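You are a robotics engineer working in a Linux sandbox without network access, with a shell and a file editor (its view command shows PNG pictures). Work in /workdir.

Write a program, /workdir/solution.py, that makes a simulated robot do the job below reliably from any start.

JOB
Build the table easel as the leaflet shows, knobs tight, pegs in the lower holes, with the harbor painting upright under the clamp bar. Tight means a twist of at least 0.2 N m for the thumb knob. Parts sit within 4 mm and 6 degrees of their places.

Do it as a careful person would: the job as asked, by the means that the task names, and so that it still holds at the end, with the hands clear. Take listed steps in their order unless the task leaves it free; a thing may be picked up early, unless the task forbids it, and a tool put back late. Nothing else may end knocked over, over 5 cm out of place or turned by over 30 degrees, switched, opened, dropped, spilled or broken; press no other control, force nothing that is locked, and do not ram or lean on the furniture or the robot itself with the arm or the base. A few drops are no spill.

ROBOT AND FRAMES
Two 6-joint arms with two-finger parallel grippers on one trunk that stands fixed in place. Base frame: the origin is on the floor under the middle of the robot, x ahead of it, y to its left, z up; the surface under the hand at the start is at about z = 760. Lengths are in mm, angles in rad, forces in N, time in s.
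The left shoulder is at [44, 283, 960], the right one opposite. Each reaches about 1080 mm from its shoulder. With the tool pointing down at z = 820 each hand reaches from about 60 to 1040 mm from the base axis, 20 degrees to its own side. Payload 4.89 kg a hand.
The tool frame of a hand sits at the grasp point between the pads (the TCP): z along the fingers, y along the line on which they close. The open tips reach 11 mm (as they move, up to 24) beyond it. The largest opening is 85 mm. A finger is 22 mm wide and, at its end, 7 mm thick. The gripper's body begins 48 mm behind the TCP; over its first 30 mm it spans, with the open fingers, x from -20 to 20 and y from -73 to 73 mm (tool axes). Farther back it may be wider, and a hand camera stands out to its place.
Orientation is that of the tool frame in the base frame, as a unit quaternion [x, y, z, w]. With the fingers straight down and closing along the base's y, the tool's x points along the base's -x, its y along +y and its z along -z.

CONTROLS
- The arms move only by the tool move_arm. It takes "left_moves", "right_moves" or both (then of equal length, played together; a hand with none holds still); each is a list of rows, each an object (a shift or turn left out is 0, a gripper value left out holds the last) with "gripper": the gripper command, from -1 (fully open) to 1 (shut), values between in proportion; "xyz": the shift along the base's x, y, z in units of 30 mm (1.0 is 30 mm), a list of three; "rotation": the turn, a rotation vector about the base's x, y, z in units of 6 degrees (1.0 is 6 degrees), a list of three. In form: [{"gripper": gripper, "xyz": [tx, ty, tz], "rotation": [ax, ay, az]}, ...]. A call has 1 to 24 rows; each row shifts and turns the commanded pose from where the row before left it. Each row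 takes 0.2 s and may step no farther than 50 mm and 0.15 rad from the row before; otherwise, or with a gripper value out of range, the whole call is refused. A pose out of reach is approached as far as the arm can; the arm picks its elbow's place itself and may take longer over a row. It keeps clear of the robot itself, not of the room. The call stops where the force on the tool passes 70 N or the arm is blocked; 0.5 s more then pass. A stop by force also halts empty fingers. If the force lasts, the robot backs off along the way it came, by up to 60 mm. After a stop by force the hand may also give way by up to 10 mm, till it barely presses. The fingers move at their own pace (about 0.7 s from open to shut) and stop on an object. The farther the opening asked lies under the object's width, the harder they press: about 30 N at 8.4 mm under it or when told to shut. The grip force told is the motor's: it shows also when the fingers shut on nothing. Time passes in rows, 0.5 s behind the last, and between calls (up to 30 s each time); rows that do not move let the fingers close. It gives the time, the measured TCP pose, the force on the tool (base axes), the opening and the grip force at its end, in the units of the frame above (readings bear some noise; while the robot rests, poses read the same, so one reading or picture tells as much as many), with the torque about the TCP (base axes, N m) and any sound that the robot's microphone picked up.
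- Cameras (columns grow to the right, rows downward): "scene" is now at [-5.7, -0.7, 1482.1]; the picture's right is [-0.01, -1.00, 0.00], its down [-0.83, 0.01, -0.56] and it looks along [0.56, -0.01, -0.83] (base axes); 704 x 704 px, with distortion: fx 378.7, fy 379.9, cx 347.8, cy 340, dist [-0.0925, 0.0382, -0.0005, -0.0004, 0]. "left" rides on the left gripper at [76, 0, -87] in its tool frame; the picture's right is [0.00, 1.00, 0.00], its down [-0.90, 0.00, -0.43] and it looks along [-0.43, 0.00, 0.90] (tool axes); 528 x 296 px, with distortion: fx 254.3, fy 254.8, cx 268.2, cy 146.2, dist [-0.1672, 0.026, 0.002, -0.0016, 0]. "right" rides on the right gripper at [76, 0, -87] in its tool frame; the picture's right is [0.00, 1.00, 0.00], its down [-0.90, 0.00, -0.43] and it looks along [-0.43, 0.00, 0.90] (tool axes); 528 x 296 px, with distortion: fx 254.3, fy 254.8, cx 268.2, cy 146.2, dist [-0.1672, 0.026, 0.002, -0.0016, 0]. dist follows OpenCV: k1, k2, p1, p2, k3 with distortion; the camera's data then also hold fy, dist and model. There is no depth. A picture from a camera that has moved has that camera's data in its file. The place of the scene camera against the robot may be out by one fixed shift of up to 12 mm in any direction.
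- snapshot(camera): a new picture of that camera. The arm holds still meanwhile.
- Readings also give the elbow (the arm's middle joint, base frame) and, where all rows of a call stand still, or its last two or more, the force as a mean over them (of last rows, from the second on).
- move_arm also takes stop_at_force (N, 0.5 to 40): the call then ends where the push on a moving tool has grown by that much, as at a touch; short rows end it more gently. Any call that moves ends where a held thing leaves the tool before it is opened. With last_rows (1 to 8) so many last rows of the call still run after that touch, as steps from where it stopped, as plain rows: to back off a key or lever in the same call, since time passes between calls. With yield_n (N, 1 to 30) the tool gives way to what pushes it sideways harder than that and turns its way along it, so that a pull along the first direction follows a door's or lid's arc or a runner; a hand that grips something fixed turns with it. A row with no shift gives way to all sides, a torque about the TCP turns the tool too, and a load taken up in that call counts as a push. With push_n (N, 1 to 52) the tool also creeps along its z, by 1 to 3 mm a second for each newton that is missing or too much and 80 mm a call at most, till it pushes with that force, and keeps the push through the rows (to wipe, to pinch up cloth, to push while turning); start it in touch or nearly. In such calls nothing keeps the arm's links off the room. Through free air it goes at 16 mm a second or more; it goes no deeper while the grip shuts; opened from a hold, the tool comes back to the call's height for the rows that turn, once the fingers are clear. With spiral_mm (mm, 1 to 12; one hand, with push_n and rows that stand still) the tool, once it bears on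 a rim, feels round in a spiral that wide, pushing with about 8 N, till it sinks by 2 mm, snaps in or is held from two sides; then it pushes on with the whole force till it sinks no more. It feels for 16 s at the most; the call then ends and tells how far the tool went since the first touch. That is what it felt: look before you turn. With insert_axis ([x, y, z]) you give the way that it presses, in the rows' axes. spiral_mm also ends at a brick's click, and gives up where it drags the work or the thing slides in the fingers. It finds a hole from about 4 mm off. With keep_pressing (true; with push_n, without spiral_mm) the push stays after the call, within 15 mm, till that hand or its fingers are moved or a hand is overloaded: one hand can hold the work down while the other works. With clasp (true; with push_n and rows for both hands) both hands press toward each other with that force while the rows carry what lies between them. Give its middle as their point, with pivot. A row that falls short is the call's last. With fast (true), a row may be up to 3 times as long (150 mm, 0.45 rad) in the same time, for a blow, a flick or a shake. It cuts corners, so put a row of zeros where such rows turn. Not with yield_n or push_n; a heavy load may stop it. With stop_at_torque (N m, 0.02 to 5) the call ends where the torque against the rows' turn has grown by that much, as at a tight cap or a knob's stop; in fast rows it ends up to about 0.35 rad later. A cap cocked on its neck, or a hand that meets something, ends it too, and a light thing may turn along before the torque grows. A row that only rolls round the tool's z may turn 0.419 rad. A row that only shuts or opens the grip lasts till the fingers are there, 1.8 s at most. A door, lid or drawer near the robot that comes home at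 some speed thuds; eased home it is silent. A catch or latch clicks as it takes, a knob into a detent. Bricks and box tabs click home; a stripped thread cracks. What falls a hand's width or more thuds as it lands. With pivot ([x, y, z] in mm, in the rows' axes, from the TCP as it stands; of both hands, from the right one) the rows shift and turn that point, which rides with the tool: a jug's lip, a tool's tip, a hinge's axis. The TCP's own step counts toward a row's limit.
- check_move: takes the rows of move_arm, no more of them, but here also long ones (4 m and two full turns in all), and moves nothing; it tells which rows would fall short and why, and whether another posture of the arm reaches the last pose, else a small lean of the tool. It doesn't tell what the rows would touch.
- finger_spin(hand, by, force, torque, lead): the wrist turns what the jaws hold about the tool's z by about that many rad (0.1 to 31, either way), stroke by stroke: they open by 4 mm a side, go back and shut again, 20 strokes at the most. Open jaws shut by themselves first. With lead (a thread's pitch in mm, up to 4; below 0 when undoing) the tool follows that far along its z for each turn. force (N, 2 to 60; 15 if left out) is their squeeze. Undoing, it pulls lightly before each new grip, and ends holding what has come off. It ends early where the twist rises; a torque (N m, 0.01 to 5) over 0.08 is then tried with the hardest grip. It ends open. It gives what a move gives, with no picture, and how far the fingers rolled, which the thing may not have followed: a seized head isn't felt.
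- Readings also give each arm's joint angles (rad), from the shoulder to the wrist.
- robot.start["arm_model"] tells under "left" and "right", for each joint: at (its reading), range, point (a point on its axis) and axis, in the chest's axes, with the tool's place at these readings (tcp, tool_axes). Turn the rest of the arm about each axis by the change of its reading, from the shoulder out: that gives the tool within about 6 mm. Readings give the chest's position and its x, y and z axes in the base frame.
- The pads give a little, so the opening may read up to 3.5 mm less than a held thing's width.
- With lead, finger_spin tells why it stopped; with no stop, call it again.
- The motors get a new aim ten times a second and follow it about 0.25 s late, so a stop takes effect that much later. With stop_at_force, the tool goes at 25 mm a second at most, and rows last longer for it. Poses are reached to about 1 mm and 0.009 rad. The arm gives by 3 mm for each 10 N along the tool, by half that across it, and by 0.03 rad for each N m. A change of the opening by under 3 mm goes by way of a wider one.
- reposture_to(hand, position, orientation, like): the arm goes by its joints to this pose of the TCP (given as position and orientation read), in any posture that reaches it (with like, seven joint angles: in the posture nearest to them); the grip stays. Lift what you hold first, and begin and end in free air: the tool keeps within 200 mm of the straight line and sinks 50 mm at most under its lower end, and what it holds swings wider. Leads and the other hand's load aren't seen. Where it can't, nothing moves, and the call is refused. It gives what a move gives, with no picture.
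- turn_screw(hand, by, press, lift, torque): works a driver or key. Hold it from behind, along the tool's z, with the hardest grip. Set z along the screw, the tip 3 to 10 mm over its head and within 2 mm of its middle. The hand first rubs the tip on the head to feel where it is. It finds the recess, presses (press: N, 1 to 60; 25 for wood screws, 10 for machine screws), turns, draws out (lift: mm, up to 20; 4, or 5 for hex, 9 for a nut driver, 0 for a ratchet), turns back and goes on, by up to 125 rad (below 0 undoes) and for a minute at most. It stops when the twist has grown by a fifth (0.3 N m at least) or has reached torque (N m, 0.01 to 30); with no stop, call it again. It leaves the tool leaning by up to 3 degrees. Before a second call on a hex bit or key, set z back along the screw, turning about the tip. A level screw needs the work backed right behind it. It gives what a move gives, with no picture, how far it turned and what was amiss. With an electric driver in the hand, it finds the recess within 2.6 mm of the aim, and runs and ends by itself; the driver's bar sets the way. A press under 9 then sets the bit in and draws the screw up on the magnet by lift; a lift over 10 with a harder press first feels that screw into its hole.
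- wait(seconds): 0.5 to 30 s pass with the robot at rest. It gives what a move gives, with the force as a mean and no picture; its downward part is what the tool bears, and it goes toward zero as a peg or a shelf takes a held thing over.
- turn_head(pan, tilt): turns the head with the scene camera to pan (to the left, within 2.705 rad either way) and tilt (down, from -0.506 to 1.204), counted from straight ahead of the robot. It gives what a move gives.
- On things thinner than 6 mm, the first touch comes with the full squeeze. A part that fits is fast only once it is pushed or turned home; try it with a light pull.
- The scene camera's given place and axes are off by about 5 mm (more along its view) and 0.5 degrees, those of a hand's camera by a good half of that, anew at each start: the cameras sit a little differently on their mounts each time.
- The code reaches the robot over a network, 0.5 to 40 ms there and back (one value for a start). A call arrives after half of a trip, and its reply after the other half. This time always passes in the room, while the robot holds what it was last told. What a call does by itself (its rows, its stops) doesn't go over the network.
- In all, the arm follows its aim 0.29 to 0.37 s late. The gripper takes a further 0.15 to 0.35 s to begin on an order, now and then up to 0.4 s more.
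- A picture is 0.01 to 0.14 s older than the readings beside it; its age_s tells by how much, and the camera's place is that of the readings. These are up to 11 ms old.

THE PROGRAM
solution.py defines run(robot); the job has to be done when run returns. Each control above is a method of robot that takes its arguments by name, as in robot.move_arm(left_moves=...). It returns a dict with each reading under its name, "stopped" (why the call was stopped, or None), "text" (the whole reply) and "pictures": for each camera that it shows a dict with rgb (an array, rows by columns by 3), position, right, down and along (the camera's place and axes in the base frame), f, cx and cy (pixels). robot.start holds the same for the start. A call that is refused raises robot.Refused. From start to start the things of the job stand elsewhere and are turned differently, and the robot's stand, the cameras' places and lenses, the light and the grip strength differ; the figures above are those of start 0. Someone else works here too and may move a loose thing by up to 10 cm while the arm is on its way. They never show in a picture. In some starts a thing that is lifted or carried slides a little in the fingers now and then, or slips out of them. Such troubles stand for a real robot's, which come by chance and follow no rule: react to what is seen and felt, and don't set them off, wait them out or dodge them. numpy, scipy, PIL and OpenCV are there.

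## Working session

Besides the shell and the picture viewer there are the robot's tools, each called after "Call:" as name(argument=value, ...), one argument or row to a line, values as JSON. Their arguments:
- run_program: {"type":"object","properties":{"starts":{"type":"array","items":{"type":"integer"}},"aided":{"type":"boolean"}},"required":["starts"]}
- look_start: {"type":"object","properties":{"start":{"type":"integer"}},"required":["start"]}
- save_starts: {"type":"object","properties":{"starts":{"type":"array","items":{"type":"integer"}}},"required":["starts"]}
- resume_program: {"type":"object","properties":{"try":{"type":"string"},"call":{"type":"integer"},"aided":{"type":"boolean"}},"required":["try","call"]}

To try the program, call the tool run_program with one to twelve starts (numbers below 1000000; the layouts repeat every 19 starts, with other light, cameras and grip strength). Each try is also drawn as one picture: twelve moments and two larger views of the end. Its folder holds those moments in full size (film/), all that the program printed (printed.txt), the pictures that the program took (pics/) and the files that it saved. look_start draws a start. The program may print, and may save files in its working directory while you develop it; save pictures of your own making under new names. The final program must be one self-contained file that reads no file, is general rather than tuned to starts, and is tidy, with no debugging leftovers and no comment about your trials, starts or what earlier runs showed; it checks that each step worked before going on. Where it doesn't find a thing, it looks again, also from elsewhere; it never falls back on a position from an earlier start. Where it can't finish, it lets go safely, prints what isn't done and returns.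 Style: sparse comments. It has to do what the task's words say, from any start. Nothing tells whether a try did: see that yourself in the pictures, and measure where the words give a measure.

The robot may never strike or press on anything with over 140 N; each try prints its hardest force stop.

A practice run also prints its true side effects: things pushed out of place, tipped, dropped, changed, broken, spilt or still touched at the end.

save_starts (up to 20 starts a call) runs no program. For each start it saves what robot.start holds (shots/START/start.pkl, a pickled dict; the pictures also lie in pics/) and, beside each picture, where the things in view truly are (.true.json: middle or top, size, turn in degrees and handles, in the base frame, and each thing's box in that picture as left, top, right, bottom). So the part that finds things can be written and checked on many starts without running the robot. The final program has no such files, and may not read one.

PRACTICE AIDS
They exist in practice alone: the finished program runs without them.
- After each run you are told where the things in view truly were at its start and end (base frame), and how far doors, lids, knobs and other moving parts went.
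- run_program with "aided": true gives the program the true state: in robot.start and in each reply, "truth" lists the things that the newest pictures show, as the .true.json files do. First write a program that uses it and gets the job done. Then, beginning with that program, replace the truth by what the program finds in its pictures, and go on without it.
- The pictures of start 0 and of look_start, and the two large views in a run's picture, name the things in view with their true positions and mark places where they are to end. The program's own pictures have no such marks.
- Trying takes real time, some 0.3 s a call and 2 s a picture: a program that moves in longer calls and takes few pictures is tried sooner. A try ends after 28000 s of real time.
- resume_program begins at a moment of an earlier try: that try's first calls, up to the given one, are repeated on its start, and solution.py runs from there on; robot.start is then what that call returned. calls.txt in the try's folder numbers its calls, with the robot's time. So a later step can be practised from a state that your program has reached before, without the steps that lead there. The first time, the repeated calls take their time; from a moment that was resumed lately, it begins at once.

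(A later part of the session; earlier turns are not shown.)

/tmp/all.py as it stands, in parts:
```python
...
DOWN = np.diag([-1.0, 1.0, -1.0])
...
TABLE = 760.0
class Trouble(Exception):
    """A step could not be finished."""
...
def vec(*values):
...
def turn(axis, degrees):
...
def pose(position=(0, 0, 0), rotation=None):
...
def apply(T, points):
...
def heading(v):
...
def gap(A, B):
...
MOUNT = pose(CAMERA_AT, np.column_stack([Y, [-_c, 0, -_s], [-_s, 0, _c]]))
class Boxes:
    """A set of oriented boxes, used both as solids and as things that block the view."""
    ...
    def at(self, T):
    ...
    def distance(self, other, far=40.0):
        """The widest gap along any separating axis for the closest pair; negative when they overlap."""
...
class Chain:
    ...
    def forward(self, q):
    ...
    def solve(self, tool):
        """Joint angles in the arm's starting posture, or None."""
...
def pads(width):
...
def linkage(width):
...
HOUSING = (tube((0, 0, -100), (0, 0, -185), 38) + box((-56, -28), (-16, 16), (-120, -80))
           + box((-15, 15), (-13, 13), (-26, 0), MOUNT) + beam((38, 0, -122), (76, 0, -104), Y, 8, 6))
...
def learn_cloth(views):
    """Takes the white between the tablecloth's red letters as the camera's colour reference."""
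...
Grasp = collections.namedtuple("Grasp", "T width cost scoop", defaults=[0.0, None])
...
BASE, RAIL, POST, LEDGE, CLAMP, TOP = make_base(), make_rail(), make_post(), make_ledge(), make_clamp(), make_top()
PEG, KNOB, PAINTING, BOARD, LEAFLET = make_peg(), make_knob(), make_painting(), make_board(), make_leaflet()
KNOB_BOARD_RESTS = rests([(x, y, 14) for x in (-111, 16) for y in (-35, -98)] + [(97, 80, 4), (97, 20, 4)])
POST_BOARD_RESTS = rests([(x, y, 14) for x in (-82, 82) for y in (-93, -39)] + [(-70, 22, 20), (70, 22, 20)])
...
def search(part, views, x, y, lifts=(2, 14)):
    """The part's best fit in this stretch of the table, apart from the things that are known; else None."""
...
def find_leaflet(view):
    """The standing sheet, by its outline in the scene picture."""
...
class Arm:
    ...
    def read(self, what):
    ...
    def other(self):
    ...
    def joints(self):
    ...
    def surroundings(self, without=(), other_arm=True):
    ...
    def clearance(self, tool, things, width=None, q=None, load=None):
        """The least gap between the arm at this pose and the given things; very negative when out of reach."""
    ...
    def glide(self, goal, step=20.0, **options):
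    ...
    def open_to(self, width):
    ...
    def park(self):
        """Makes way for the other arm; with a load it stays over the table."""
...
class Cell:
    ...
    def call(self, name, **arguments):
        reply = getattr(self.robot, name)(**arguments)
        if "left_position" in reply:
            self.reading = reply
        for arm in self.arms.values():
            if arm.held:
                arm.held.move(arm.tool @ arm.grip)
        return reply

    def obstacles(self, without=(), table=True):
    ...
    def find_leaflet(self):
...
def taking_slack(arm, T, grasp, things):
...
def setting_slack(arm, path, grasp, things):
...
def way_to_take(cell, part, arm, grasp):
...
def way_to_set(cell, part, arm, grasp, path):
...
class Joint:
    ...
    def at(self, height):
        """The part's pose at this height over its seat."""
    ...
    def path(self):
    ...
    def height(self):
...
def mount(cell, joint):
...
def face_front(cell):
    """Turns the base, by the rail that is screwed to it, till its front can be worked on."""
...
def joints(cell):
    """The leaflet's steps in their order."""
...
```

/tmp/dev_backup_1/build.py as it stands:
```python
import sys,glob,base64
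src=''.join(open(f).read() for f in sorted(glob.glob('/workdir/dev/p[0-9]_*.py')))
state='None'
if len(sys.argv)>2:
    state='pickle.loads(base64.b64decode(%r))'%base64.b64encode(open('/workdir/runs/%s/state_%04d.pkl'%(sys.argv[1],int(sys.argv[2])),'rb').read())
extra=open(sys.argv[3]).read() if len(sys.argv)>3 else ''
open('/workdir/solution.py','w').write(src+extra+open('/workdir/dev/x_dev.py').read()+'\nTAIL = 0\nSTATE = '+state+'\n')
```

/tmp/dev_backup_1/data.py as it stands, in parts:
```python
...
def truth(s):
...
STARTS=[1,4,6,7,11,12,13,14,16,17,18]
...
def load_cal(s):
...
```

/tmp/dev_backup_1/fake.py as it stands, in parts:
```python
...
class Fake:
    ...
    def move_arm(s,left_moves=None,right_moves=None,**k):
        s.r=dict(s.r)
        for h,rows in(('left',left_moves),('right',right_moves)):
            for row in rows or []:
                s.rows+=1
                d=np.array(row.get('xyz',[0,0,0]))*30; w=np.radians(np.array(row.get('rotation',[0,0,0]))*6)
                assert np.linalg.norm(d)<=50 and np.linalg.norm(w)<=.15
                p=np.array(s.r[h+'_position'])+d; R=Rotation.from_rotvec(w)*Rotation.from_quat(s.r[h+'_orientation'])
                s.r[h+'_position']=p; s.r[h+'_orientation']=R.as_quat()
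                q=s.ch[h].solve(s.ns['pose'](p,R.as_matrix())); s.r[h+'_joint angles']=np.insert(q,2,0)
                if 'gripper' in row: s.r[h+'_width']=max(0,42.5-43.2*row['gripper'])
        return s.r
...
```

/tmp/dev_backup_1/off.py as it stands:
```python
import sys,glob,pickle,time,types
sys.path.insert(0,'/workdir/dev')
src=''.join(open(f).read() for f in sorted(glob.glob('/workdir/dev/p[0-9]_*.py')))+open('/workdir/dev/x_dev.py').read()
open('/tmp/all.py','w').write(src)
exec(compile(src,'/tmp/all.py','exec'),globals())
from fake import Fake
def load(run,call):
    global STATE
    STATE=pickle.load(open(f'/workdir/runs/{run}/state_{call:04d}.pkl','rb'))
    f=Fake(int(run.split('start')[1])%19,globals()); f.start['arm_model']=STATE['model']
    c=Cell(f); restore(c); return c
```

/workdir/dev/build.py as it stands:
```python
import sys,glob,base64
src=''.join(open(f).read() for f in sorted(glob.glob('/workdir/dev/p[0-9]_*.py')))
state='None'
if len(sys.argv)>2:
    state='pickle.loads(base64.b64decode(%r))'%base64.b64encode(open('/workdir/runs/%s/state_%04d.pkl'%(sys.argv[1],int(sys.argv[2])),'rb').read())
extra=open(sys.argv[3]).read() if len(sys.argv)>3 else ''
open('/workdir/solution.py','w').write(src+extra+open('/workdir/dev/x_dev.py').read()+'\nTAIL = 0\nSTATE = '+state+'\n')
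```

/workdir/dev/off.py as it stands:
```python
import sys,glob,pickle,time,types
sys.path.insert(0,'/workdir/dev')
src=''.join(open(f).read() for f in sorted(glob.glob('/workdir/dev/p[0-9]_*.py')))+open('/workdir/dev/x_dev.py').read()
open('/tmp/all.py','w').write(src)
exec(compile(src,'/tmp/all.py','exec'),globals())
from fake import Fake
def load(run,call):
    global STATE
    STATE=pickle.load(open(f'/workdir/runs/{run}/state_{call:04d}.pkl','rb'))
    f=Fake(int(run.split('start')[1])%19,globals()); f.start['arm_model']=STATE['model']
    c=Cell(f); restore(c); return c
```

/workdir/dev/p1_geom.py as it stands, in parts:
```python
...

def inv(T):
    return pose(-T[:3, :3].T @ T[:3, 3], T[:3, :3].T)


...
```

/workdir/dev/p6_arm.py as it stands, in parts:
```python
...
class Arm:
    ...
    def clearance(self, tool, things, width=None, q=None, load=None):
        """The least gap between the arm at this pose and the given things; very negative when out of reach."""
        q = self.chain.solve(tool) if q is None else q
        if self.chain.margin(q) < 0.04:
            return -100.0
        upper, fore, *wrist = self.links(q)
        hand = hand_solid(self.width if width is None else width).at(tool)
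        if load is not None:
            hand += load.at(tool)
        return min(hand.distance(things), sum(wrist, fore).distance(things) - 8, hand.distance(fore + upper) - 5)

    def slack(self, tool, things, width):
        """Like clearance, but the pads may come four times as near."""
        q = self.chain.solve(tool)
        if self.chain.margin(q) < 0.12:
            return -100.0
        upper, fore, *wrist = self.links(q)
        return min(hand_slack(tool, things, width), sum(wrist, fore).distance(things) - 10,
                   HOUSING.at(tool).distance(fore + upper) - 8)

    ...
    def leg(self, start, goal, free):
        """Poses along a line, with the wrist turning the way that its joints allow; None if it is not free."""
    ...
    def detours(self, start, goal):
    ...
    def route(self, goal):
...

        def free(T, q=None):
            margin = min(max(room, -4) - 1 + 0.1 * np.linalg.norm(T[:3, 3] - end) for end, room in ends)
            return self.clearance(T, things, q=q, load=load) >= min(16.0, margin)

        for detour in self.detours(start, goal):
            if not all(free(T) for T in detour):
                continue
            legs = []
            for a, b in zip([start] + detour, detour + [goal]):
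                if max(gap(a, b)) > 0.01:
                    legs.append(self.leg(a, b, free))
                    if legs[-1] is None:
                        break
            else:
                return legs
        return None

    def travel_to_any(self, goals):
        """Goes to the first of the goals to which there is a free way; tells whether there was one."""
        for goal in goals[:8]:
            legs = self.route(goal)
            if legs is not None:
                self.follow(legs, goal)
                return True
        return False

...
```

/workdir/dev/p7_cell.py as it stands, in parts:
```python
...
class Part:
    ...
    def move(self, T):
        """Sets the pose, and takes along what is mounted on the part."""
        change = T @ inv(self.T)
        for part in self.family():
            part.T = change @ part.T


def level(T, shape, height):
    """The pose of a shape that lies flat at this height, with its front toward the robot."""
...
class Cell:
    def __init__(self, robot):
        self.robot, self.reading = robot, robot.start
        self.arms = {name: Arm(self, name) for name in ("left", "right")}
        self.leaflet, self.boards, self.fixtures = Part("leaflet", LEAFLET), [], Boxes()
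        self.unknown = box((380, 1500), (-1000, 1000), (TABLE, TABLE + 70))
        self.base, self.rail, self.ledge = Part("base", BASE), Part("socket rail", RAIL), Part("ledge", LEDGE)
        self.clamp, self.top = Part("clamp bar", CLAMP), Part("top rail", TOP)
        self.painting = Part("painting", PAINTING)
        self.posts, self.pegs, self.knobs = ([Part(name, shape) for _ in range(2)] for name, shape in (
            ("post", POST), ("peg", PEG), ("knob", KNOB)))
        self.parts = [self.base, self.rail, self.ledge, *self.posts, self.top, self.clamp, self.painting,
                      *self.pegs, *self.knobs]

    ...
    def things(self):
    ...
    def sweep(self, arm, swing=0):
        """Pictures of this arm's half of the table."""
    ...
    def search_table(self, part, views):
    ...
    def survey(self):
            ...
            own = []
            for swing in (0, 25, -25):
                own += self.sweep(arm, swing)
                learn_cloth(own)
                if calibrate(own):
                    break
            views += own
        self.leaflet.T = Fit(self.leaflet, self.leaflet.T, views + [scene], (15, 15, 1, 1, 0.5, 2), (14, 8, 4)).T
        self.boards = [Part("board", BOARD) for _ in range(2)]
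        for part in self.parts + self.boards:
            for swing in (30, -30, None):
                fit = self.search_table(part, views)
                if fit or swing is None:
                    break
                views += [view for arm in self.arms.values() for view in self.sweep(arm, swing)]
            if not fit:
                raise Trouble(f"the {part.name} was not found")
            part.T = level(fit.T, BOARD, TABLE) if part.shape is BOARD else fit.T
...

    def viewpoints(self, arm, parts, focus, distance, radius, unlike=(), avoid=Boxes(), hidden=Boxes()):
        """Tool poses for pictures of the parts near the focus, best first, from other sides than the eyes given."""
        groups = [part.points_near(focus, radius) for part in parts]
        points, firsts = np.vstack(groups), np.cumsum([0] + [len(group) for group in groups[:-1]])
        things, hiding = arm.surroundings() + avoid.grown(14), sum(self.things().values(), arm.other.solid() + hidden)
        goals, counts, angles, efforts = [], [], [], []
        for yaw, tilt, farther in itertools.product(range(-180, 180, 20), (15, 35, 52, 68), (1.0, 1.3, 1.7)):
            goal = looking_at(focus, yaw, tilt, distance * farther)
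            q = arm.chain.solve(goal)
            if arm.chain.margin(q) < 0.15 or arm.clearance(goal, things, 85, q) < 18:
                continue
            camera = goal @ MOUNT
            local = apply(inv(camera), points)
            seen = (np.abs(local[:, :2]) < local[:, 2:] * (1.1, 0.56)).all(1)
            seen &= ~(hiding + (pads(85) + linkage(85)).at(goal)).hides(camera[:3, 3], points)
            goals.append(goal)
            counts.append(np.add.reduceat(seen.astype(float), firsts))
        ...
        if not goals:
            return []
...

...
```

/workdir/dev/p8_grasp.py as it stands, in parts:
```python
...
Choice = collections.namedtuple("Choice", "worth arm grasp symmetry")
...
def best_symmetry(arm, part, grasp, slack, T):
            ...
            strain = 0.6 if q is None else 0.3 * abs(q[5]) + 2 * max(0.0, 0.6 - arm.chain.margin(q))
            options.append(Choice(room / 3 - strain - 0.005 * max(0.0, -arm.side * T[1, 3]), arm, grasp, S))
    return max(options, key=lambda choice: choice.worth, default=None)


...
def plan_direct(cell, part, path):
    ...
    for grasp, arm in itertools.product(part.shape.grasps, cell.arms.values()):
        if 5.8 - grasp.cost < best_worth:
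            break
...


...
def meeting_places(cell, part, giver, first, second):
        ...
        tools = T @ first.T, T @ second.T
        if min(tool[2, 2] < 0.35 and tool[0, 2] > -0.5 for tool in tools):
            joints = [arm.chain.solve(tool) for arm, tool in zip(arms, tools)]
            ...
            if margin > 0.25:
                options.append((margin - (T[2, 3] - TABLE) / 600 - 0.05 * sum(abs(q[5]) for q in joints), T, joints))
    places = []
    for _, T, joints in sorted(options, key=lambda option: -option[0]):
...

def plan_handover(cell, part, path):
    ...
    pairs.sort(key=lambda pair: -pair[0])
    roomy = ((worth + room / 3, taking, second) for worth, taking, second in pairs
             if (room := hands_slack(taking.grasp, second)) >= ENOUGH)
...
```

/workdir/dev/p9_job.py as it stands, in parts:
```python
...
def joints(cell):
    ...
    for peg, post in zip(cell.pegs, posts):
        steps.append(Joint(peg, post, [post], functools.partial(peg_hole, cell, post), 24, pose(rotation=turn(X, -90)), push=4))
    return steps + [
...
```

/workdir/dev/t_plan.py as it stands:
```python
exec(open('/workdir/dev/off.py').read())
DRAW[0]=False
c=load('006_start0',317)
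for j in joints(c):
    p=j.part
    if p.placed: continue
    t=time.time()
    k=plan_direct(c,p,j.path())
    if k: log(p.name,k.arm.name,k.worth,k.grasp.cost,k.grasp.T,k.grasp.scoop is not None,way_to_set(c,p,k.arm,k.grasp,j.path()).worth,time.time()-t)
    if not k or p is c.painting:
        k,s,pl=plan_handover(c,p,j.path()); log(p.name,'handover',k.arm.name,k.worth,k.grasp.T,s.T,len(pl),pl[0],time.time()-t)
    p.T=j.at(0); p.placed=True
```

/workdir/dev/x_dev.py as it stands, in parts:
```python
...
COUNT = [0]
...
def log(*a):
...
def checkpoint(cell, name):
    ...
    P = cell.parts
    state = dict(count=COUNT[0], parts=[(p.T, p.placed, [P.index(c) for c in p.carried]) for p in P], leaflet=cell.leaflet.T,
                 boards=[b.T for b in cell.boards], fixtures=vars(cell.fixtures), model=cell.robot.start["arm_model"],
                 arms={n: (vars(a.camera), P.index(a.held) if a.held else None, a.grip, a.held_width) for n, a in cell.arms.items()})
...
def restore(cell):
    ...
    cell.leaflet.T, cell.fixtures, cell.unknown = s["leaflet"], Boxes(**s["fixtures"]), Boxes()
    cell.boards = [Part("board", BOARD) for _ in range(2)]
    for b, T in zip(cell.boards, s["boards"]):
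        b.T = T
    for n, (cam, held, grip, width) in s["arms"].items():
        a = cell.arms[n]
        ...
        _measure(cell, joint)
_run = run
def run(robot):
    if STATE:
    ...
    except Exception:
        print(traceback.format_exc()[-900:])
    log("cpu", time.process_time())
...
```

```bash
cd /workdir && python - <<'EOF'
f='/workdir/dev/p7_cell.py'; s=open(f).read()
a=s.index('        self.boards = [Part("board", BOARD) for _ in range(2)]\n        for part in self.parts + self.boards'); b=s.index('    def viewpoints(')
s=s[:a]+'''        boards, found = [Part("board", BOARD) for _ in range(2)], {}
        for part in self.parts + boards:
            for swing in (30, -30, None):
                for view in views:
                    view.things.update(found)
                fit = self.search_table(part, views)
                log("search", part.name, fit and vec(fit.support, fit.weakest, *apply(fit.T, part.shape.middle)))
                if fit or swing is None:
                    break
                views += [view for arm in self.arms.values() for view in self.sweep(arm, swing)]
            if not fit:
                raise Trouble(f"the {part.name} was not found")
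            part.T = level(fit.T, BOARD, TABLE) if part.shape is BOARD else fit.T
            found[part] = part.shape.opaque.at(part.T)
        boards.sort(key=lambda board: np.linalg.norm(board.middle - self.painting.middle))
        for board, rests in zip(boards, (KNOB_BOARD_RESTS, POST_BOARD_RESTS)):
            self.fixtures += (BOARD.solid + rests).at(board.T)
        self.unknown = Boxes()

'''+s[b:]
s=s.replace('self.leaflet, self.boards, self.fixtures = Part("leaflet", LEAFLET), [], Boxes()','self.leaflet, self.fixtures = Part("leaflet", LEAFLET), Boxes()')
open(f,'w').write(s)
f='/workdir/dev/x_dev.py'; s=open(f).read()
s=s.replace('boards=[b.T for b in cell.boards], ','')
s=s.replace('''    cell.boards = [Part("board", BOARD) for _ in range(2)]
    for b, T in zip(cell.boards, s["boards"]):
        b.T = T
''','')
open(f,'w').write(s)
EOF
cat > /tmp/t.py <<'EOF'
exec(open('/workdir/dev/off.py').read())
f='/workdir/runs/006_start0/state_0317.pkl'
s=pickle.load(open(f,'rb'))
A=s['boards'][0]; B=pose((663,321,760),turn(Z,-90))
s['fixtures']=vars((BOARD.solid+KNOB_BOARD_RESTS).at(A)+(BOARD.solid+POST_BOARD_RESTS).at(B))
pickle.dump(s,open(f,'wb'))
EOF
python /tmp/t.py; OMP_NUM_THREADS=1 python dev/t_plan.py; python - <<'EOF'
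import json
for c in ['scene']:
    for t in json.load(open(f'/workdir/shots/0/pics/000_{c}.true.json'))['things']: print({k:v for k,v in t.items() if k not in ('box',)})
EOF
```

```text
[317 0s] post left 1.12 0.00 [  0.  -16.5 149.5] r=[-90.7  90.7  52.4] False 1.89 4.09
[317 0s] post left 2.59 0.00 [  0.  -16.5 149.5] r=[-90.7  90.7  52.4] False 2.96 0.13
[317 0s] peg right 2.04 0.00 [  0.  -21.5  21. ] r=[-115.2  115.2   22.4] False 2.65 1.96
[317 0s] peg right 2.21 0.00 [  0.  -21.5  21. ] r=[-115.2  115.2   22.4] False 1.75 1.94
[317 0s] ledge left 2.46 0.67 [-4.8 -7.  21.3] r=[  0. 160.   0.] False 2.67 0.51
[317 0s] painting handover right 2.73 [-94.5   0.    2. ] r=[69.3 69.3 69.3] [ 0.  60.5  2. ] r=[   0.   127.3 -127.3] 4 [ 562.3 -322.9  920.1] r=[ 6.9 44.2 64.9] 2.22
[317 0s] clamp bar handover right 2.52 [55.  -5.1 20.4] r=[180.   0.   0.] [-11.   -5.1  22.7] r=[  0. 145.   0.] 4 [ 609.2 -154.8  872.3] r=[  5.5 -26.2 -37.7] 12.10
[317 0s] top rail handover right 2.52 [-45.    0.   26.8] r=[  0. 180.   0.] [51.6 -0.  29.2] r=[-177.3    0.    31.3] 4 [ 564.8 -267.7  865.4] r=[-27.8   8.5  83.7] 11.33
{'name': 'easel base', 'centre': [660.0, -2.0, 779.0], 'size': [260.0, 170.0, 39.0], 'yaw': -81.0, 'tilt': 0, 'foot_top_z': [760.0, 799.0]}
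{'name': 'socket rail', 'centre': [752.0, 318.0, 796.0], 'size': [248.0, 41.0, 55.0], 'yaw': -92.0, 'tilt': 0, 'foot_top_z': [768.0, 823.0]}
{'name': 'easel post', 'centre': [572.0, 324.0, 783.0], 'size': [240.0, 22.0, 14.0], 'yaw': -92.0, 'tilt': 0, 'foot_top_z': [776.0, 790.0]}
{'name': 'stop peg', 'centre': [621.0, -364.0, 775.0], 'size': [15.0, 15.0, 42.0], 'yaw': -90.0, 'tilt': 90, 'foot_top_z': [767.0, 784.0]}
{'name': 'easel post', 'centre': [625.0, 322.0, 783.0], 'size': [240.0, 22.0, 14.0], 'yaw': -92.0, 'tilt': 0, 'foot_top_z': [776.0, 790.0]}
{'name': 'stop peg', 'centre': [621.0, -414.0, 775.0], 'size': [15.0, 15.0, 42.0], 'yaw': -90.0, 'tilt': 90, 'foot_top_z': [767.0, 784.0]}
{'name': 'easel ledge', 'centre': [685.0, 320.0, 787.0], 'size': [190.0, 45.0, 23.0], 'yaw': -92.0, 'tilt': 0, 'foot_top_z': [776.0, 799.0]}
{'name': 'harbor painting', 'centre': [736.0, -250.0, 782.0], 'size': [152.0, 102.0, 4.0], 'yaw': -90.0, 'tilt': 0, 'foot_top_z': [780.0, 784.0]}
{'name': 'clamp bar', 'centre': [642.0, -250.0, 780.0], 'size': [144.0, 41.0, 20.0], 'yaw': -90.0, 'tilt': 0, 'foot_top_z': [770.0, 790.0]}
{'name': 'top rail', 'centre': [583.0, -250.0, 787.0], 'size': [136.0, 28.0, 22.0], 'yaw': -90.0, 'tilt': 0, 'foot_top_z': [776.0, 798.0]}
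{'name': 'thumb knob', 'centre': [724.0, -518.0, 770.0], 'size': [27.0, 27.0, 21.0], 'yaw': 167.0, 'tilt': 0, 'foot_top_z': [760.0, 781.0]}
{'name': 'thumb knob', 'centre': [644.0, -480.0, 770.0], 'size': [27.0, 27.0, 21.0], 'yaw': -20.0, 'tilt': 0, 'foot_top_z': [760.0, 781.0]}
{'name': 'easel post board', 'centre': [663.0, 321.0, 768.0], 'size': [280.0, 235.0, 16.0], 'yaw': -92.0, 'tilt': 0, 'foot_top_z': [760.0, 776.0]}
{'name': 'easel knob board', 'centre': [678.0, -300.0, 770.0], 'size': [280.0, 235.0, 20.0], 'yaw': -90.0, 'tilt': 0, 'foot_top_z': [760.0, 780.0]}
{'name': 'easel leaflet', 'centre': [922.0, 0.0, 895.0], 'size': [420.0, 193.0, 265.0], 'yaw': -90.0, 'tilt': 0, 'foot_top_z': [762.0, 1027.0]}
```

```bash
cd /workdir && cat > /tmp/t.py <<'EOF'
exec(open('/workdir/dev/off.py').read())
for n in (90,114,171,206,247,283,317):
    c=load('006_start0',n)
    log(c.base.T,c.rail.T, np.linalg.det(c.rail.T[:3,:3]), np.linalg.det(c.base.T[:3,:3]),np.linalg.det(c.knobs[0].T[:3,:3]), c.knobs[0].T)
EOF
OMP_NUM_THREADS=1 python /tmp/t.py
```

```text
[90 0s] [659.7  -2.1 779.4] r=[ -0.1  -0.  -80.6] [751.6 317.8 767. ] r=[  1.3  -1.3 -91.9] 1.00 1.00 1.00 [ 643.9 -480.7  758.6] r=[ 3.2 -0.4  3.2]
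[114 0s] [659.7  -2.1 779.4] r=[ -0.1  -0.  -80.6] [749.9 319.  815.2] r=[ -0.3   0.6 -92.3] 1.00 1.00 1.00 [ 643.9 -480.7  758.6] r=[ 3.2 -0.4  3.2]
[171 0s] [659.9  -2.4 779.1] r=[  0.1  -0.1 -80.7] [659.6  -3.  780. ] r=[  0.1  -0.5 -80.7] 9.46 1.00 1.00 [ 643.9 -480.7  758.6] r=[ 3.2 -0.4  3.2]
[206 0s] [659.9  -2.4 779.1] r=[  0.1  -0.1 -80.7] [659.6  -3.  780. ] r=[  0.1  -0.5 -80.7] 9.46 1.00 1.00 [ 643.6 -480.5  808.3] r=[ -1.   -1.8 -24.1]
[247 0s] [659.5  -1.9 779.1] r=[  0.1   0.1 -80.6] [659.2  -2.4 779.9] r=[  0.1  -0.2 -80.6] 9.46 1.00 1.00 [ 676.6 -105.5  790.8] r=[  0.1   0.1 -80.6]
[283 0s] [659.5  -1.9 779.1] r=[  0.1   0.1 -80.6] [659.2  -2.4 779.9] r=[  0.1  -0.2 -80.6] 9.46 1.00 1.00 [ 676.6 -105.5  790.8] r=[  0.1   0.1 -80.6]
[317 0s] [659.   -3.3 779.1] r=[  0.2  -0.1 -80.8] [658.7  -3.8 779.9] r=[  0.2  -0.4 -80.8] 9.46 1.00 1.00 [ 675.8 -106.9  791. ] r=[  0.2  -0.1 -80.8]
```

```bash
cd /workdir && python - <<'EOF'
f='/workdir/dev/p7_cell.py'; s=open(f).read()
s=s.replace("            part.T = change @ part.T\n","            part.T = rigid(change @ part.T)\n")
open(f,'w').write(s)
f='/workdir/dev/p1_geom.py'; s=open(f).read()
s=s.replace("def inv(T):","def rigid(T):\n    return pose(T[:3, 3], Rotation.from_matrix(T[:3, :3]).as_matrix())\n\n\ndef inv(T):")
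open(f,'w').write(s)
EOF
cat > /tmp/t.py <<'EOF'
exec(open('/workdir/dev/off.py').read())
f='/workdir/runs/006_start0/state_0317.pkl'
s=pickle.load(open(f,'rb'))
s['parts'][1]=(s['parts'][0][0].copy(),)+s['parts'][1][1:]
s['parts']=[(rigid(T),a,b) for T,a,b in s['parts']]
pickle.dump(s,open(f,'wb'))
EOF
python /tmp/t.py; OMP_NUM_THREADS=1 python dev/t_plan.py
```

```text
[317 0s] post left 2.51 1.00 [  0.  -14.2 140. ] r=[-69.3  69.3  69.3] False 2.53 2.09
[317 0s] post left 2.59 0.00 [  0.  -16.5 149.5] r=[-90.7  90.7  52.4] False 2.79 0.16Traceback (most recent call last):
  File "/workdir/dev/t_plan.py", line 11, in <module>
    k,s,pl=plan_handover(c,p,j.path()); log(p.name,'handover',k.arm.name,k.worth,k.grasp.T,s.T,len(pl),pl[0],time.time()-t)
           ~~~~~~~~~~~~~^^^^^^^^^^^^^^
  File "/tmp/all.py", line 1524, in plan_handover
    raise Trouble(f"the {part.name} cannot be grasped where it lies")
Trouble: the peg cannot be grasped where it lies
```

```bash
cd /workdir && cat > /tmp/t.py <<'EOF'
exec(open('/workdir/dev/off.py').read())
c=load('006_start0',317)
J=joints(c)
for j in J[3:5]: j.part.T=j.at(0)
j=J[5]; p=j.part
log(p.T, j.at(0))
th=c.obstacles(without=[p])
for g in p.shape.grasps[:10]:
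    a=c.arms['right']
    S=max(p.shape.symmetries,key=lambda S:setting_slack(a,[T@S for T in j.path()],g,th))
    tool=j.at(0)@S@g.T
    log(a.name,g.cost,g.T, max(taking_slack(a,p.T@S,g,th) for S in p.shape.symmetries), setting_slack(a,[T@S for T in j.path()],g,th), [round(x.at(tool).distance(th),1) for x in (pads(23),linkage(23),HOUSING)])
EOF
OMP_NUM_THREADS=1 python /tmp/t.py
```

```text
[317 0s] [ 618.2 -415.2  775.3] r=[  0.5   3.7 -89.6] [695.9 -43.  860.8] r=[ -9.8   8.4 -80.5]
[317 0s] right 0.00 [  0.  -21.5  21. ] r=[-115.2 -115.2  -22.4] 6.51 -37.91 [np.float64(-9.5), np.float64(-13.9), np.float64(-0.3)]
[317 0s] right 0.00 [  0.  -21.5  21. ] r=[-115.2  115.2   22.4] 6.51 -24.46 [np.float64(0.5), np.float64(-3.1), np.float64(-24.5)]
[317 0s] right 0.23 [  0.  -18.5  20.7] r=[-119.3 -119.3  -15.7] 6.55 -36.77 [np.float64(-9.2), np.float64(-19.8), np.float64(-3.8)]
[317 0s] right 0.23 [  0.  -18.5  20.7] r=[-119.3  119.3   15.7] 6.55 -16.27 [np.float64(0.5), np.float64(-12.3), np.float64(-16.3)]
[317 0s] right 0.27 [  0.  -25.1  20.9] r=[-110.4 -110.4  -29.6] 6.48 -13.23 [np.float64(0.5), np.float64(0.5), np.float64(-13.2)]
[317 0s] right 0.27 [  0.  -25.1  20.9] r=[-110.4  110.4   29.6] 6.48 -7.42 [np.float64(0.5), np.float64(0.5), np.float64(-7.4)]
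[317 0s] right 0.53 [  0.  -28.8  20.3] r=[-105.4 -105.4  -36.3] 6.49 -14.18 [np.float64(0.5), np.float64(0.5), np.float64(-14.2)]
[317 0s] right 0.53 [  0.  -28.8  20.3] r=[-105.4  105.4   36.3] 6.49 0.50 [np.float64(0.5), np.float64(0.5), np.float64(10.0)]
[317 0s] right 0.77 [  0.  -32.3  19.3] r=[-100.8 -100.8  -41.8] 6.54 -26.20 [np.float64(-6.5), np.float64(3.9), np.float64(10.8)]
[317 0s] right 0.77 [  0.  -32.3  19.3] r=[-100.8  100.8   41.8] 6.54 2.00 [np.float64(0.5), np.float64(3.9), np.float64(25.3)]
```

```bash
cd /workdir && sed -i 's/24, pose(rotation=turn(X, -90)), push=4/24, pose(24 * Z, turn(X, -90)), push=4/' dev/p9_job.py && OMP_NUM_THREADS=1 python dev/t_plan.py
```

```text
[317 0s] post left 2.51 1.00 [  0.  -14.2 140. ] r=[-69.3  69.3  69.3] False 2.53 1.78
[317 0s] post left 2.59 0.00 [  0.  -16.5 149.5] r=[-90.7  90.7  52.4] False 2.79 0.14
[317 0s] peg right 2.04 0.00 [  0.  -21.5  21. ] r=[-115.2  115.2   22.4] False 2.82 2.11
[317 0s] peg right 2.21 0.00 [  0.  -21.5  21. ] r=[-115.2  115.2   22.4] False 2.58 2.46
[317 0s] ledge left 2.45 3.28 [-88.7  -7.   20.8] r=[169.1   0.   61.6] False 2.43 3.38
[317 0s] painting handover right 2.73 [-94.5   0.    2. ] r=[69.3 69.3 69.3] [ 0.  60.5  2. ] r=[   0.   127.3 -127.3] 4 [637.4 276.6 885.3] r=[36.8 52.  37.8] 2.38
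[317 0s] clamp bar right 2.51 0.50 [ 4.2 -5.1 22.5] r=[178.5   0.  -23.5] False 2.56 0.76
[317 0s] top rail right 2.60 0.67 [-6.6  0.  29.2] r=[177.3   0.   31.3] False 2.47 1.25
```

```bash
cd /workdir && python - <<'EOF'
f='/workdir/dev/p8_grasp.py'; s=open(f).read()
s=s.replace('''                options.append((margin - (T[2, 3] - TABLE) / 600 - 0.05 * sum(abs(q[5]) for q in joints), T, joints))
''','''                strain = (T[2, 3] - TABLE) / 600 + gap(T, part.T)[0] / 1500 + 0.05 * sum(abs(q[5]) for q in joints)
                options.append((margin - strain, T, joints))
''')
s=s.replace("if min(tool[2, 2] < 0.35 and tool[0, 2] > -0.5 for tool in tools):","if all(tool[2, 2] < 0.35 and tool[0, 2] > -0.5 for tool in tools):")
open(f,'w').write(s)
EOF
python dev/build.py 006_start0 317
```

```text
(no output)
```

Call:
resume_program(
  try="006_start0",
  call=317,
)

```text
start 0: the program ran to its end; ended at 1028 s after 34 calls; force stops 0; side effects: easel post1 is still touched; picture: runs/009_start0/film.png
truly, at the start (base frame, mm): easel base middle [660.0, -2.0, 779.0], turned -81.0 degrees; socket rail middle [752.0, 318.0, 796.0], turned -92.0 degrees; easel post middle [572.0, 324.0, 783.0], turned -92.0 degrees; stop peg middle [621.0, -364.0, 775.0], turned -90.0 degrees; easel post middle [625.0, 322.0, 783.0], turned -92.0 degrees; stop peg middle [621.0, -414.0, 775.0], turned -90.0 degrees; easel ledge middle [685.0, 320.0, 787.0], turned -92.0 degrees; harbor painting middle [736.0, -250.0, 782.0], turned -90.0 degrees; clamp bar middle [642.0, -250.0, 780.0], turned -90.0 degrees; top rail middle [583.0, -250.0, 787.0], turned -90.0 degrees; thumb knob middle [724.0, -518.0, 770.0], turned 167.0 degrees; thumb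 knob middle [644.0, -480.0, 770.0], turned -20.0 degrees; easel post board middle [663.0, 321.0, 768.0], turned -92.0 degrees; easel knob board middle [678.0, -300.0, 770.0], turned -90.0 degrees; easel leaflet middle [922.0, 0.0, 895.0], turned -90.0 degrees
truly, at the end (base frame, mm): easel base middle [657.0, -2.0, 779.0], turned -80.0 degrees; socket rail middle [657.0, -2.0, 808.0], turned -80.0 degrees; easel post middle [572.0, 324.0, 783.0], turned -92.0 degrees; stop peg middle [621.0, -364.0, 775.0], turned -90.0 degrees; easel post middle [625.0, 321.0, 834.0], turned -92.0 degrees; stop peg middle [621.0, -414.0, 775.0], turned -90.0 degrees; easel ledge middle [685.0, 320.0, 787.0], turned -92.0 degrees; harbor painting middle [736.0, -250.0, 782.0], turned -90.0 degrees; clamp bar middle [642.0, -250.0, 780.0], turned -90.0 degrees; top rail middle [583.0, -250.0, 787.0], turned -90.0 degrees; thumb knob middle [640.0, 102.0, 802.0], turned 61.0 degrees; thumb knob middle [675.0, -105.0, 802.0], turned -73.0 degrees; easel post board middle [663.0, 321.0, 768.0], turned -92.0 degrees; easel knob board middle [678.0, -300.0, 770.0], turned -90.0 degrees; easel leaflet middle [922.0, 0.0, 895.0], turned -90.0 degrees
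truly, parts that move: watercolour set lid turns from 0 (shut) to 184 (open) degrees: -0 at the start, -0 to -0 on the way, -0 at the end
[318 962s] == checkpoint post
[326 984s] track socket rail sup 0.44 weak 0.42 len 2080 d=[-1.8 -2.7 -0.7] r=[ 0.9 -0.1  0.3]
[334 1002s] track post sup 0.88 weak 0.85 len 1275 d=[ 0.8 -0.   0.1] r=[ 0.  -0.2  1.8]
[334 1002s] plan post left 2.51 1.00 [  0.  -14.2 140. ] r=[-69.3  69.3  69.3] None
[338 1011s] last look post sup 0.91 weak 0.83 len 647 d=[0.  0.1 0. ] r=[-0.1 -0.   0. ]
[342 1015s] last look post sup 0.88 weak 0.84 len 741 d=[-0.   0.6  0.1] r=[ 0.2 -0.   0. ]
[344 1019s] descent None [0.58 0.15]
[348 1024s] shut 22.20 22 [-0.6  1.3  0.4]
[351 1028s] == checkpoint lifted post
Trying again: the left hand has no free way.
, line 1122, in travel
    raise Trouble(f"the {self.name} hand has no free way")
<run_path>.Trouble: the left hand has no free way

During handling of the above exception, another exception occurred:

Traceback (most recent call last):
  File "solution.py", line 2055, in run
    _run(robot)
    ~~~~^^^^^^^
  File "solution.py", line 1948, in run
    mount(cell, joint)
    ~~~~~^^^^^^^^^^^^^
  File "solution.py", line 1875, in mount
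    free_hands(cell)
    ~~~~~~~~~~^^^^^^
  File "solution.py", line 1691, in free_hands
    set_down(cell, arm, itertools.islice(free_places(cell, part, rotations, part.middle, 12), 3000))
    ~~~~~~~~^^^^^^^^^^^^^^^^^^^^^^^^^^^^^^^^^^^^^^^^^^^^^^^^^^^^^^^^^^^^^^^^^^^^^^^^^^^^^^^^^^^^^^^^
  File "solution.py", line 1680, in set_down
    raise Trouble(f"there is no place to put the {part.name} down")
<run_path>.Trouble: there is no place to put the post down

[351 1028s] cpu 34.44
```

```bash
cd /workdir && python - <<'EOF'
f='/workdir/dev/x_dev.py'; s=open(f).read()
s=s.replace('state = dict(count=COUNT[0], ','state = dict(count=COUNT[0], reading={k: v for k, v in cell.reading.items() if k.startswith(("left_", "right_", "chest"))}, ')
s=s.replace('''        print(traceback.format_exc()[-900:])''','''        print("\\n".join(l for l in traceback.format_exc().split("\\n") if "~~" not in l and "^^" not in l)[-900:])''')
s=s.replace('''_run = run
''','''_free_hands = free_hands
def free_hands(cell):
    checkpoint(cell, "trouble")
    _free_hands(cell)
_run = run
''')
open(f,'w').write(s)
f='/workdir/dev/off.py'; s=open(f).read()
s=s.replace("    c=Cell(f); restore(c); return c","    f.start.update(STATE.get('reading',{})); f.r=dict(f.start)\n    c=Cell(f); restore(c); return c\nDRAW[0]=False")
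open(f,'w').write(s)
EOF
cat > /tmp/t.py <<'EOF'
exec(open('/workdir/dev/off.py').read())
c=load('009_start0',351)
a=c.arms['left']
def put(a,T):
    c.reading[a.name+'_position']=T[:3,3]; c.reading[a.name+'_orientation']=Rotation.from_matrix(T[:3,:3]).as_quat(); c.reading[a.name+'_joint angles']=np.insert(a.chain.solve(T),2,0); a.aim=T
put(a,a.held.T@inv(a.grip)); c.reading['left_width']=22
put(a.other,pose((420,-420,1010),DOWN))
j=joints(c)[3]; part=j.part
ch=way_to_set(c,part,a,Grasp(inv(a.grip),22),j.path())
a.grip=a.grip@inv(ch.symmetry); part.T=a.tool@a.grip
g=j.path()[0]@inv(a.grip)
log(a.tool,g,a.joints,a.chain.solve(g))
th=a.surroundings()
log(a.clearance(a.tool,th,load=a.load()),a.clearance(g,th,load=a.load()))
qa,qb=a.joints,a.chain.solve(g)
for s in np.linspace(0,1,11):
    bl=qa+(qb-qa)*s; T=pose(a.tool[:3,3]*(1-s)+g[:3,3]*s,a.chain.forward(bl)[:3,:3]); q=a.chain.solve(T)
    log(s,q,q-bl,a.clearance(T,th,load=a.load()))
EOF
OMP_NUM_THREADS=1 python /tmp/t.py
```

```text
[351 0s] [624.  301.1 847.9] r=[-129.2 -125.3    0.5] [ 688.8  -41.7 1012.2] r=[ -8.4 100.7   6.8] [-0.03  0.41  1.89  2.29  1.57 -1.63] [0.69 0.85 1.51 3.65 2.41 0.22]
[351 0s] 25.82 13.28
[351 0s] 0.00 [-0.03  0.41  1.89  2.29  1.57 -1.63] [ 0. -0.  0.  0.  0.  0.] 25.82
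[351 0s] 0.10 [ 0.07  0.39  1.92  2.43  1.65 -1.42] [ 0.02 -0.07  0.07 -0.    0.    0.02] 32.00
[351 0s] 0.20 [ 0.16  0.38  1.94  2.57  1.75 -1.21] [ 0.05 -0.11  0.13  0.    0.01  0.05] 32.00
[351 0s] 0.30 [ 0.25  0.39  1.95  2.71  1.84 -1.01] [ 0.06 -0.15  0.17  0.01  0.02  0.06] 31.03
[351 0s] 0.40 [ 0.34  0.42  1.95  2.86  1.94 -0.82] [ 0.08 -0.16  0.21  0.02  0.04  0.07] 26.03
[351 0s] 0.50 [ 0.41  0.47  1.93  3.01  2.04 -0.63] [ 0.08 -0.16  0.23  0.04  0.05  0.07] 22.26
[351 0s] 0.60 [ 0.48  0.53  1.89  3.16  2.13 -0.45] [ 0.08 -0.14  0.23  0.05  0.06  0.07] 21.56
[351 0s] 0.70 [ 0.55  0.6   1.84  3.3   2.21 -0.28] [ 0.07 -0.12  0.21  0.06  0.05  0.06] 16.72
[351 0s] 0.80 [ 0.6   0.68  1.75  3.43  2.29 -0.12] [ 0.05 -0.08  0.17  0.06  0.05  0.04] 16.31
[351 0s] 0.90 [0.65 0.76 1.65 3.55 2.35 0.05] [ 0.03 -0.04  0.1   0.04  0.03  0.02] 15.00
[351 0s] 1.00 [0.69 0.85 1.51 3.65 2.41 0.22] [ 0.  0. -0.  0.  0. -0.] 13.28
```

```bash
cd /workdir && cat > /tmp/t.py <<'EOF'
exec(open('/workdir/dev/off.py').read())
c=load('006_start0',317)
J=joints(c)
j=J[3]; p=j.part
th=c.obstacles(without=[p])
for g in [g for g in p.shape.grasps if g.cost<1.01 and abs(g.T[2,3]-145)<11]:
  for a in c.arms.values():
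    t=way_to_take(c,p,a,g); s=way_to_set(c,p,a,g,j.path())
    log(a.name,g.cost,g.T,t and t.worth,s and s.worth, s and a.chain.solve(j.at(0)@s.symmetry@g.T),[round(setting_slack(a,[T@S for T in j.path()],g,th)) for S in p.shape.symmetries])
EOF
OMP_NUM_THREADS=1 python /tmp/t.py
```

```text
[317 0s] left 0.00 [  0.  -16.5 149.5] r=[-90.7 -90.7 -52.4] 1.02 1.82 [ 0.64  0.67  1.57  2.9   2.13 -2.54] [9, -100]
[317 0s] right 0.00 [  0.  -16.5 149.5] r=[-90.7 -90.7 -52.4] -0.92 None None [-100, -100]
[317 0s] left 0.00 [  0.  -16.5 149.5] r=[-90.7  90.7  52.4] 1.12 2.58 [0.64 0.67 1.57 2.9  2.13 0.6 ] [9, -100]
[317 0s] right 0.00 [  0.  -16.5 149.5] r=[-90.7  90.7  52.4] -1.37 2.95 [0.42 0.53 1.88 3.23 1.76 0.18] [9, -100]
[317 0s] left 0.50 [  0.  -16.3 144.4] r=[-80.2 -80.2 -61.5] 2.32 -0.09 [ 0.68  0.79  1.6   3.31  2.3  -2.68] [4, -100]
[317 0s] right 0.50 [  0.  -16.3 144.4] r=[-80.2 -80.2 -61.5] 0.32 None None [-100, -100]
[317 0s] left 0.50 [  0.  -16.3 144.4] r=[-80.2  80.2  61.5] 2.35 0.99 [0.68 0.79 1.6  3.31 2.3  0.47] [4, -100]
[317 0s] right 0.50 [  0.  -16.3 144.4] r=[-80.2  80.2  61.5] -0.13 2.96 [0.44 0.65 1.93 3.67 1.82 0.13] [9, -100]
[317 0s] left 0.50 [  0.  -14.9 154.9] r=[-100.8 -100.8  -41.8] None 1.96 [ 0.58  0.62  1.46  2.53  1.95 -2.48] [9, -100]
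[317 0s] right 0.50 [  0.  -14.9 154.9] r=[-100.8 -100.8  -41.8] None None None [-100, -100]
[317 0s] left 0.50 [  0.  -14.9 154.9] r=[-100.8  100.8   41.8] None 2.56 [0.58 0.62 1.46 2.53 1.95 0.66] [9, -100]
[317 0s] right 0.50 [  0.  -14.9 154.9] r=[-100.8  100.8   41.8] None 2.94 [0.4  0.47 1.74 2.78 1.7  0.2 ] [9, -100]
[317 0s] left 1.00 [  0.  -14.9 134.9] r=[-100.8 -100.8  -41.8] None 1.96 [ 0.59  0.64  1.49  2.57  1.95 -2.48] [9, -100]
[317 0s] right 1.00 [  0.  -14.9 134.9] r=[-100.8 -100.8  -41.8] None None None [-100, -100]
[317 0s] left 1.00 [  0.  -14.9 134.9] r=[-100.8  100.8   41.8] None 2.56 [0.59 0.64 1.49 2.57 1.95 0.66] [9, -100]
[317 0s] right 1.00 [  0.  -14.9 134.9] r=[-100.8  100.8   41.8] None 2.94 [0.4  0.49 1.77 2.83 1.7  0.2 ] [9, -100]
[317 0s] left 1.00 [  0.  -14.2 140. ] r=[-69.3 -69.3 -69.3] 2.55 0.98 [ 0.7   0.96  1.52  3.74  2.41 -2.91] [9, -100]
[317 0s] right 1.00 [  0.  -14.2 140. ] r=[-69.3 -69.3 -69.3] None None None [-100, -100]
[317 0s] left 1.00 [  0.  -14.2 140. ] r=[-69.3  69.3  69.3] 2.51 2.53 [0.7  0.96 1.52 3.74 2.41 0.23] [9, -100]
[317 0s] right 1.00 [  0.  -14.2 140. ] r=[-69.3  69.3  69.3] None 2.98 [0.45 0.82 1.89 4.07 1.86 0.06] [9, -100]
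[317 0s] left 1.00 [ 17.7   0.  150.2] r=[  -0. -120.   -0.] None 1.64 [0.16 0.68 1.62 2.63 0.55 2.2 ] [-100, 9]
[317 0s] right 1.00 [ 17.7   0.  150.2] r=[  -0. -120.   -0.] None 2.17 [0.03 0.68 1.39 1.66 0.56 1.33] [9, -6]
[317 0s] left 1.00 [ 17.7   0.  150.2] r=[155.9   0.  -90. ] None 2.02 [ 0.16  0.68  1.62  2.63  0.55 -0.94] [-100, 9]
[317 0s] right 1.00 [ 17.7   0.  150.2] r=[155.9   0.  -90. ] None 2.02 [ 0.03  0.68  1.39  1.66  0.56 -1.81] [9, -100]
```

```bash
cd /workdir && python - <<'EOF'
f='/workdir/dev/p6_arm.py'; s=open(f).read()
s=s.replace("hand.distance(fore + upper) - 5)","3 * hand.distance(fore + upper) - 12)")
s=s.replace("HOUSING.at(tool).distance(fore + upper) - 8)","HOUSING.at(tool).distance(fore + upper) - 12)")
a=s.index('        def free(T, q=None):'); b=s.index('    def travel_to_any')
s=s[:a]+'''        def free(T, q=None):
            margin = min(max(room, -4) - 1 + 0.1 * np.linalg.norm(T[:3, 3] - end) for end, room in ends)
            return self.clearance(T, things, q=q, load=load) >= min(16.0, margin)

        for detour in self.detours(start, goal):
            if not all(free(T) for T in detour):
                continue
            legs = []
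            for a, b in zip([start] + detour, detour + [goal]):
                if max(gap(a, b)) > 0.01:
                    legs.append(self.leg(a, b, free))
                    if legs[-1] is None:
                        break
            else:
                return legs
        return None

'''+s[b:]
open(f,'w').write(s)
f='/workdir/dev/p8_grasp.py'; s=open(f).read()
s=s.replace("Choice(room / 3 - strain","Choice(room / 5 - strain").replace("if 5.8 - grasp.cost","if 3.4 - grasp.cost").replace("worth + room / 3,","worth + room / 5,")
open(f,'w').write(s)
EOF
OMP_NUM_THREADS=1 python dev/t_plan.py
```

```text
[317 0s] post left 0.51 0.00 [  0.  -16.5 149.5] r=[-90.7  90.7  52.4] False 0.89 2.33
[317 0s] post left 1.39 0.00 [  0.  -16.5 149.5] r=[-90.7  90.7  52.4] False 0.81 1.35
[317 0s] peg right 1.17 0.00 [  0.  -21.5  21. ] r=[-115.2  115.2   22.4] False 1.67 1.73
[317 0s] peg right 1.29 0.00 [  0.  -21.5  21. ] r=[-115.2  115.2   22.4] False 1.16 2.42
[317 0s] ledge left 1.35 3.28 [-88.7  -7.   20.8] r=[169.1   0.   61.6] False 1.23 3.02
[317 0s] painting handover right 0.71 [-94.5   0.    2. ] r=[69.3 69.3 69.3] [ 0.  60.5  2. ] r=[   0.   127.3 -127.3] 4 [ 562.3 -322.9  920.1] r=[ 6.9 44.2 64.9] 2.52
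[317 0s] clamp bar right 1.31 0.50 [ 4.2 -5.1 22.5] r=[178.5   0.  -23.5] False 1.36 0.75
[317 0s] top rail right 1.40 0.67 [-6.6  0.  29.2] r=[177.3   0.   31.3] False 1.27 1.42
```

```bash
cd /workdir && ls runs/009_start0/*.jpg; cat runs/009_start0/calls.txt | tail -12 | cut -c1-200
```

```text
runs/009_start0/fit_0326_track_rail0.jpg
runs/009_start0/fit_0334_track_post1.jpg
runs/009_start0/fit_0338_lastlook_post1.jpg
runs/009_start0/fit_0342_lastlook_post1.jpg
340 1013.9 s move_arm
341 1015.0 s wait
342 1015.0 s snapshot
343 1016.2 s move_arm
344 1019.4 s move_arm
345 1020.5 s move_arm
346 1021.6 s move_arm
347 1022.7 s move_arm
348 1024.2 s move_arm
349 1025.5 s move_arm
350 1027.0 s move_arm
351 1028.0 s wait
```

```bash
cd /workdir && cat > dev/worlds.py <<'EOF'
import sys; sys.path.insert(0,'/workdir/dev')
from data import *
L=[('base',BASE),('socket rail',RAIL),('ledge',LEDGE),('easel post',POST),('easel post',POST),('top rail',TOP),('clamp bar',CLAMP),('painting',PAINTING),('peg',PEG),('peg',PEG),('thumb knob',KNOB),('thumb knob',KNOB),('board',BOARD),('board',BOARD)]
W={}
for s in STARTS:
    cams,vs,sc=load_cal(s); out=[]
    for n,sh in L:
        p=Part(n,sh); f=search(p,vs,(400,1000),(-760,760))
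        for v in vs: v.things[p]=sh.opaque.at(f.T)
        out.append(f.T)
    t=[x for x in truth(s) if 'leaflet' in x['name']][0]
    out.append(pose(t['centre'][:2]+[760],turn(Z,t['yaw']))@pose((0,-96,0)))
    W[s]=out; print(s,heading(out[7][:3,0]),out[-1][:3,3],flush=True)
pickle.dump(W,open('/workdir/dev/worlds.pkl','wb'))
EOF
cat > dev/dry.py <<'EOF'
exec(open('/workdir/dev/off.py').read())
W=pickle.load(open('/workdir/dev/worlds.pkl','rb'))
class Fit:
    good,refuted,merit=True,False,1
    def __init__(s,part,start,*a,**k): s.T=start
def identify(part,*a): return Fit(part,part.T)
_log=log
def log(*a):
    if a[0] in VERBOSE: _log(*a)
VERBOSE=('plan',) if 'v' in sys.argv else ()
def checkpoint(*a): pass
def snap(c,*arms):
    c.robot.rows+=3+3*len(arms)
    return [types.SimpleNamespace(eye=(a.tool@MOUNT)[:3,3]) for a in arms]
Cell.snap=snap
_pinch=pinch
def pinch(arm,part,grasp,o): arm.want=grasp.width; return _pinch(arm,part,grasp,o)
def scoop(arm,part,grasp):
    arm.glide(part.T@grasp.scoop); arm.open_to(4); arm.slide(75*Z); arm.held,arm.held_width,arm.grip=part,4,inv(grasp.T); return True
def shut(a): a.open_to(a.want); return a.want
Arm.shut=shut
def drive(j,a): a.slide(-j.mouth()[:3,2]*j.height(),3.)
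def screw(c,j,a):
    a.other.park(); drive(j,a); a.held=None; a.open_to(40); a.slide(40*Z); return True
_slide=Arm.slide
def slide(a,shift,*x,**k):
    if np.allclose(shift,-52*Z): shift=-45*Z
    return _slide(a,shift,*x,**k)
Arm.slide=slide
_tta=Arm.travel_to_any
def tta(a,goals):
    t=time.time(); r=_tta(a,goals)
    if not r or time.time()-t>8: print('   travel',a.name,r,len(goals),round(time.time()-t),traceback.extract_stack()[-2].name,traceback.extract_stack()[-3].name)
    return r
Arm.travel_to_any=tta
STATE=None
def world(n):
    f=Fake(n,globals()); c=Cell(f); w=W[n]
    for p,T in zip(c.parts,w): p.T=T
    c.leaflet.T=w[-1]; c.unknown=Boxes()
    B=sorted([level(T,BOARD,TABLE) for T in w[12:14]],key=lambda T:np.linalg.norm(T[:3,3]-c.painting.middle))
    for T,r in zip(B,(KNOB_BOARD_RESTS,POST_BOARD_RESTS)): c.fixtures+=(BOARD.solid+r).at(T)
    for a in c.arms.values(): a.park()
    return c
if __name__=='__main__':
  for n in [int(x) for x in sys.argv[1:] if x.isdigit()] or W:
    c=world(n); t=time.time(); COUNT[0]=0
    try:
        for j in joints(c):
            if j.part is c.posts[0]: face_front(c)
            mount(c,j)
        for a in c.arms.values(): a.park()
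        print(n,'ok rows',c.robot.rows,'calls',COUNT[0],'cpu',round(time.time()-t),flush=True)
    except Exception:
        print(n,'FAILED at',j.part.name,traceback.format_exc()[-500:],flush=True)
EOF
OMP_NUM_THREADS=1 python dev/worlds.py && OMP_NUM_THREADS=1 timeout 500 python dev/dry.py 4 v
```

```text
Traceback (most recent call last):
  File "/workdir/dev/worlds.py", line 11, in <module>
    t=[x for x in truth(s) if 'leaflet' in x['name']][0]
      ~~~~~~~~~~~~~~~~~~~~~~~~~~~~~~~~~~~~~~~~~~~~~~~^^^
IndexError: list index out of range
```

```bash
cd /workdir && python - <<'EOF'
f='dev/worlds.py'; s=open(f).read()
a=s.index("    t=[x for x in truth"); b=s.index("    W[s]=out")
s=s[:a]+"    learn_cloth([sc]); p=Part('l',LEAFLET); out.append(Fit(p,find_leaflet(sc),vs+[sc],(15, 15, 1, 1, 0.5, 2), (14, 8, 4)).T)\n"+s[b:]
open(f,'w').write(s)
EOF
OMP_NUM_THREADS=1 python dev/worlds.py && OMP_NUM_THREADS=1 timeout 400 python dev/dry.py 4 v
```

```text
1 -90.12328521799918 [873.95  57.35 762.21]
4 -89.99568185141399 [875.04  43.07 760.3 ]
6 -90.06041796826815 [827.13 101.77 759.78]
7 -89.83825105614123 [875.48  51.39 761.08]
11 -90.02334760337132 [825.86  50.39 760.74]
12 -89.93979409628437 [877.81   5.64 759.08]
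13 -90.21048076528824 [875.42  99.79 761.08]
14 -90.18092497637369 [877.42  89.7  761.09]
16 -89.97308995835948 [872.67  -6.88 760.4 ]
Still running in the background as job /tmp/bash_jobs.1000/6e50e273379a (pid 3127).
```

```bash
cd /workdir && python dev/build.py 006_start0 317
```

```text
(no output)
```

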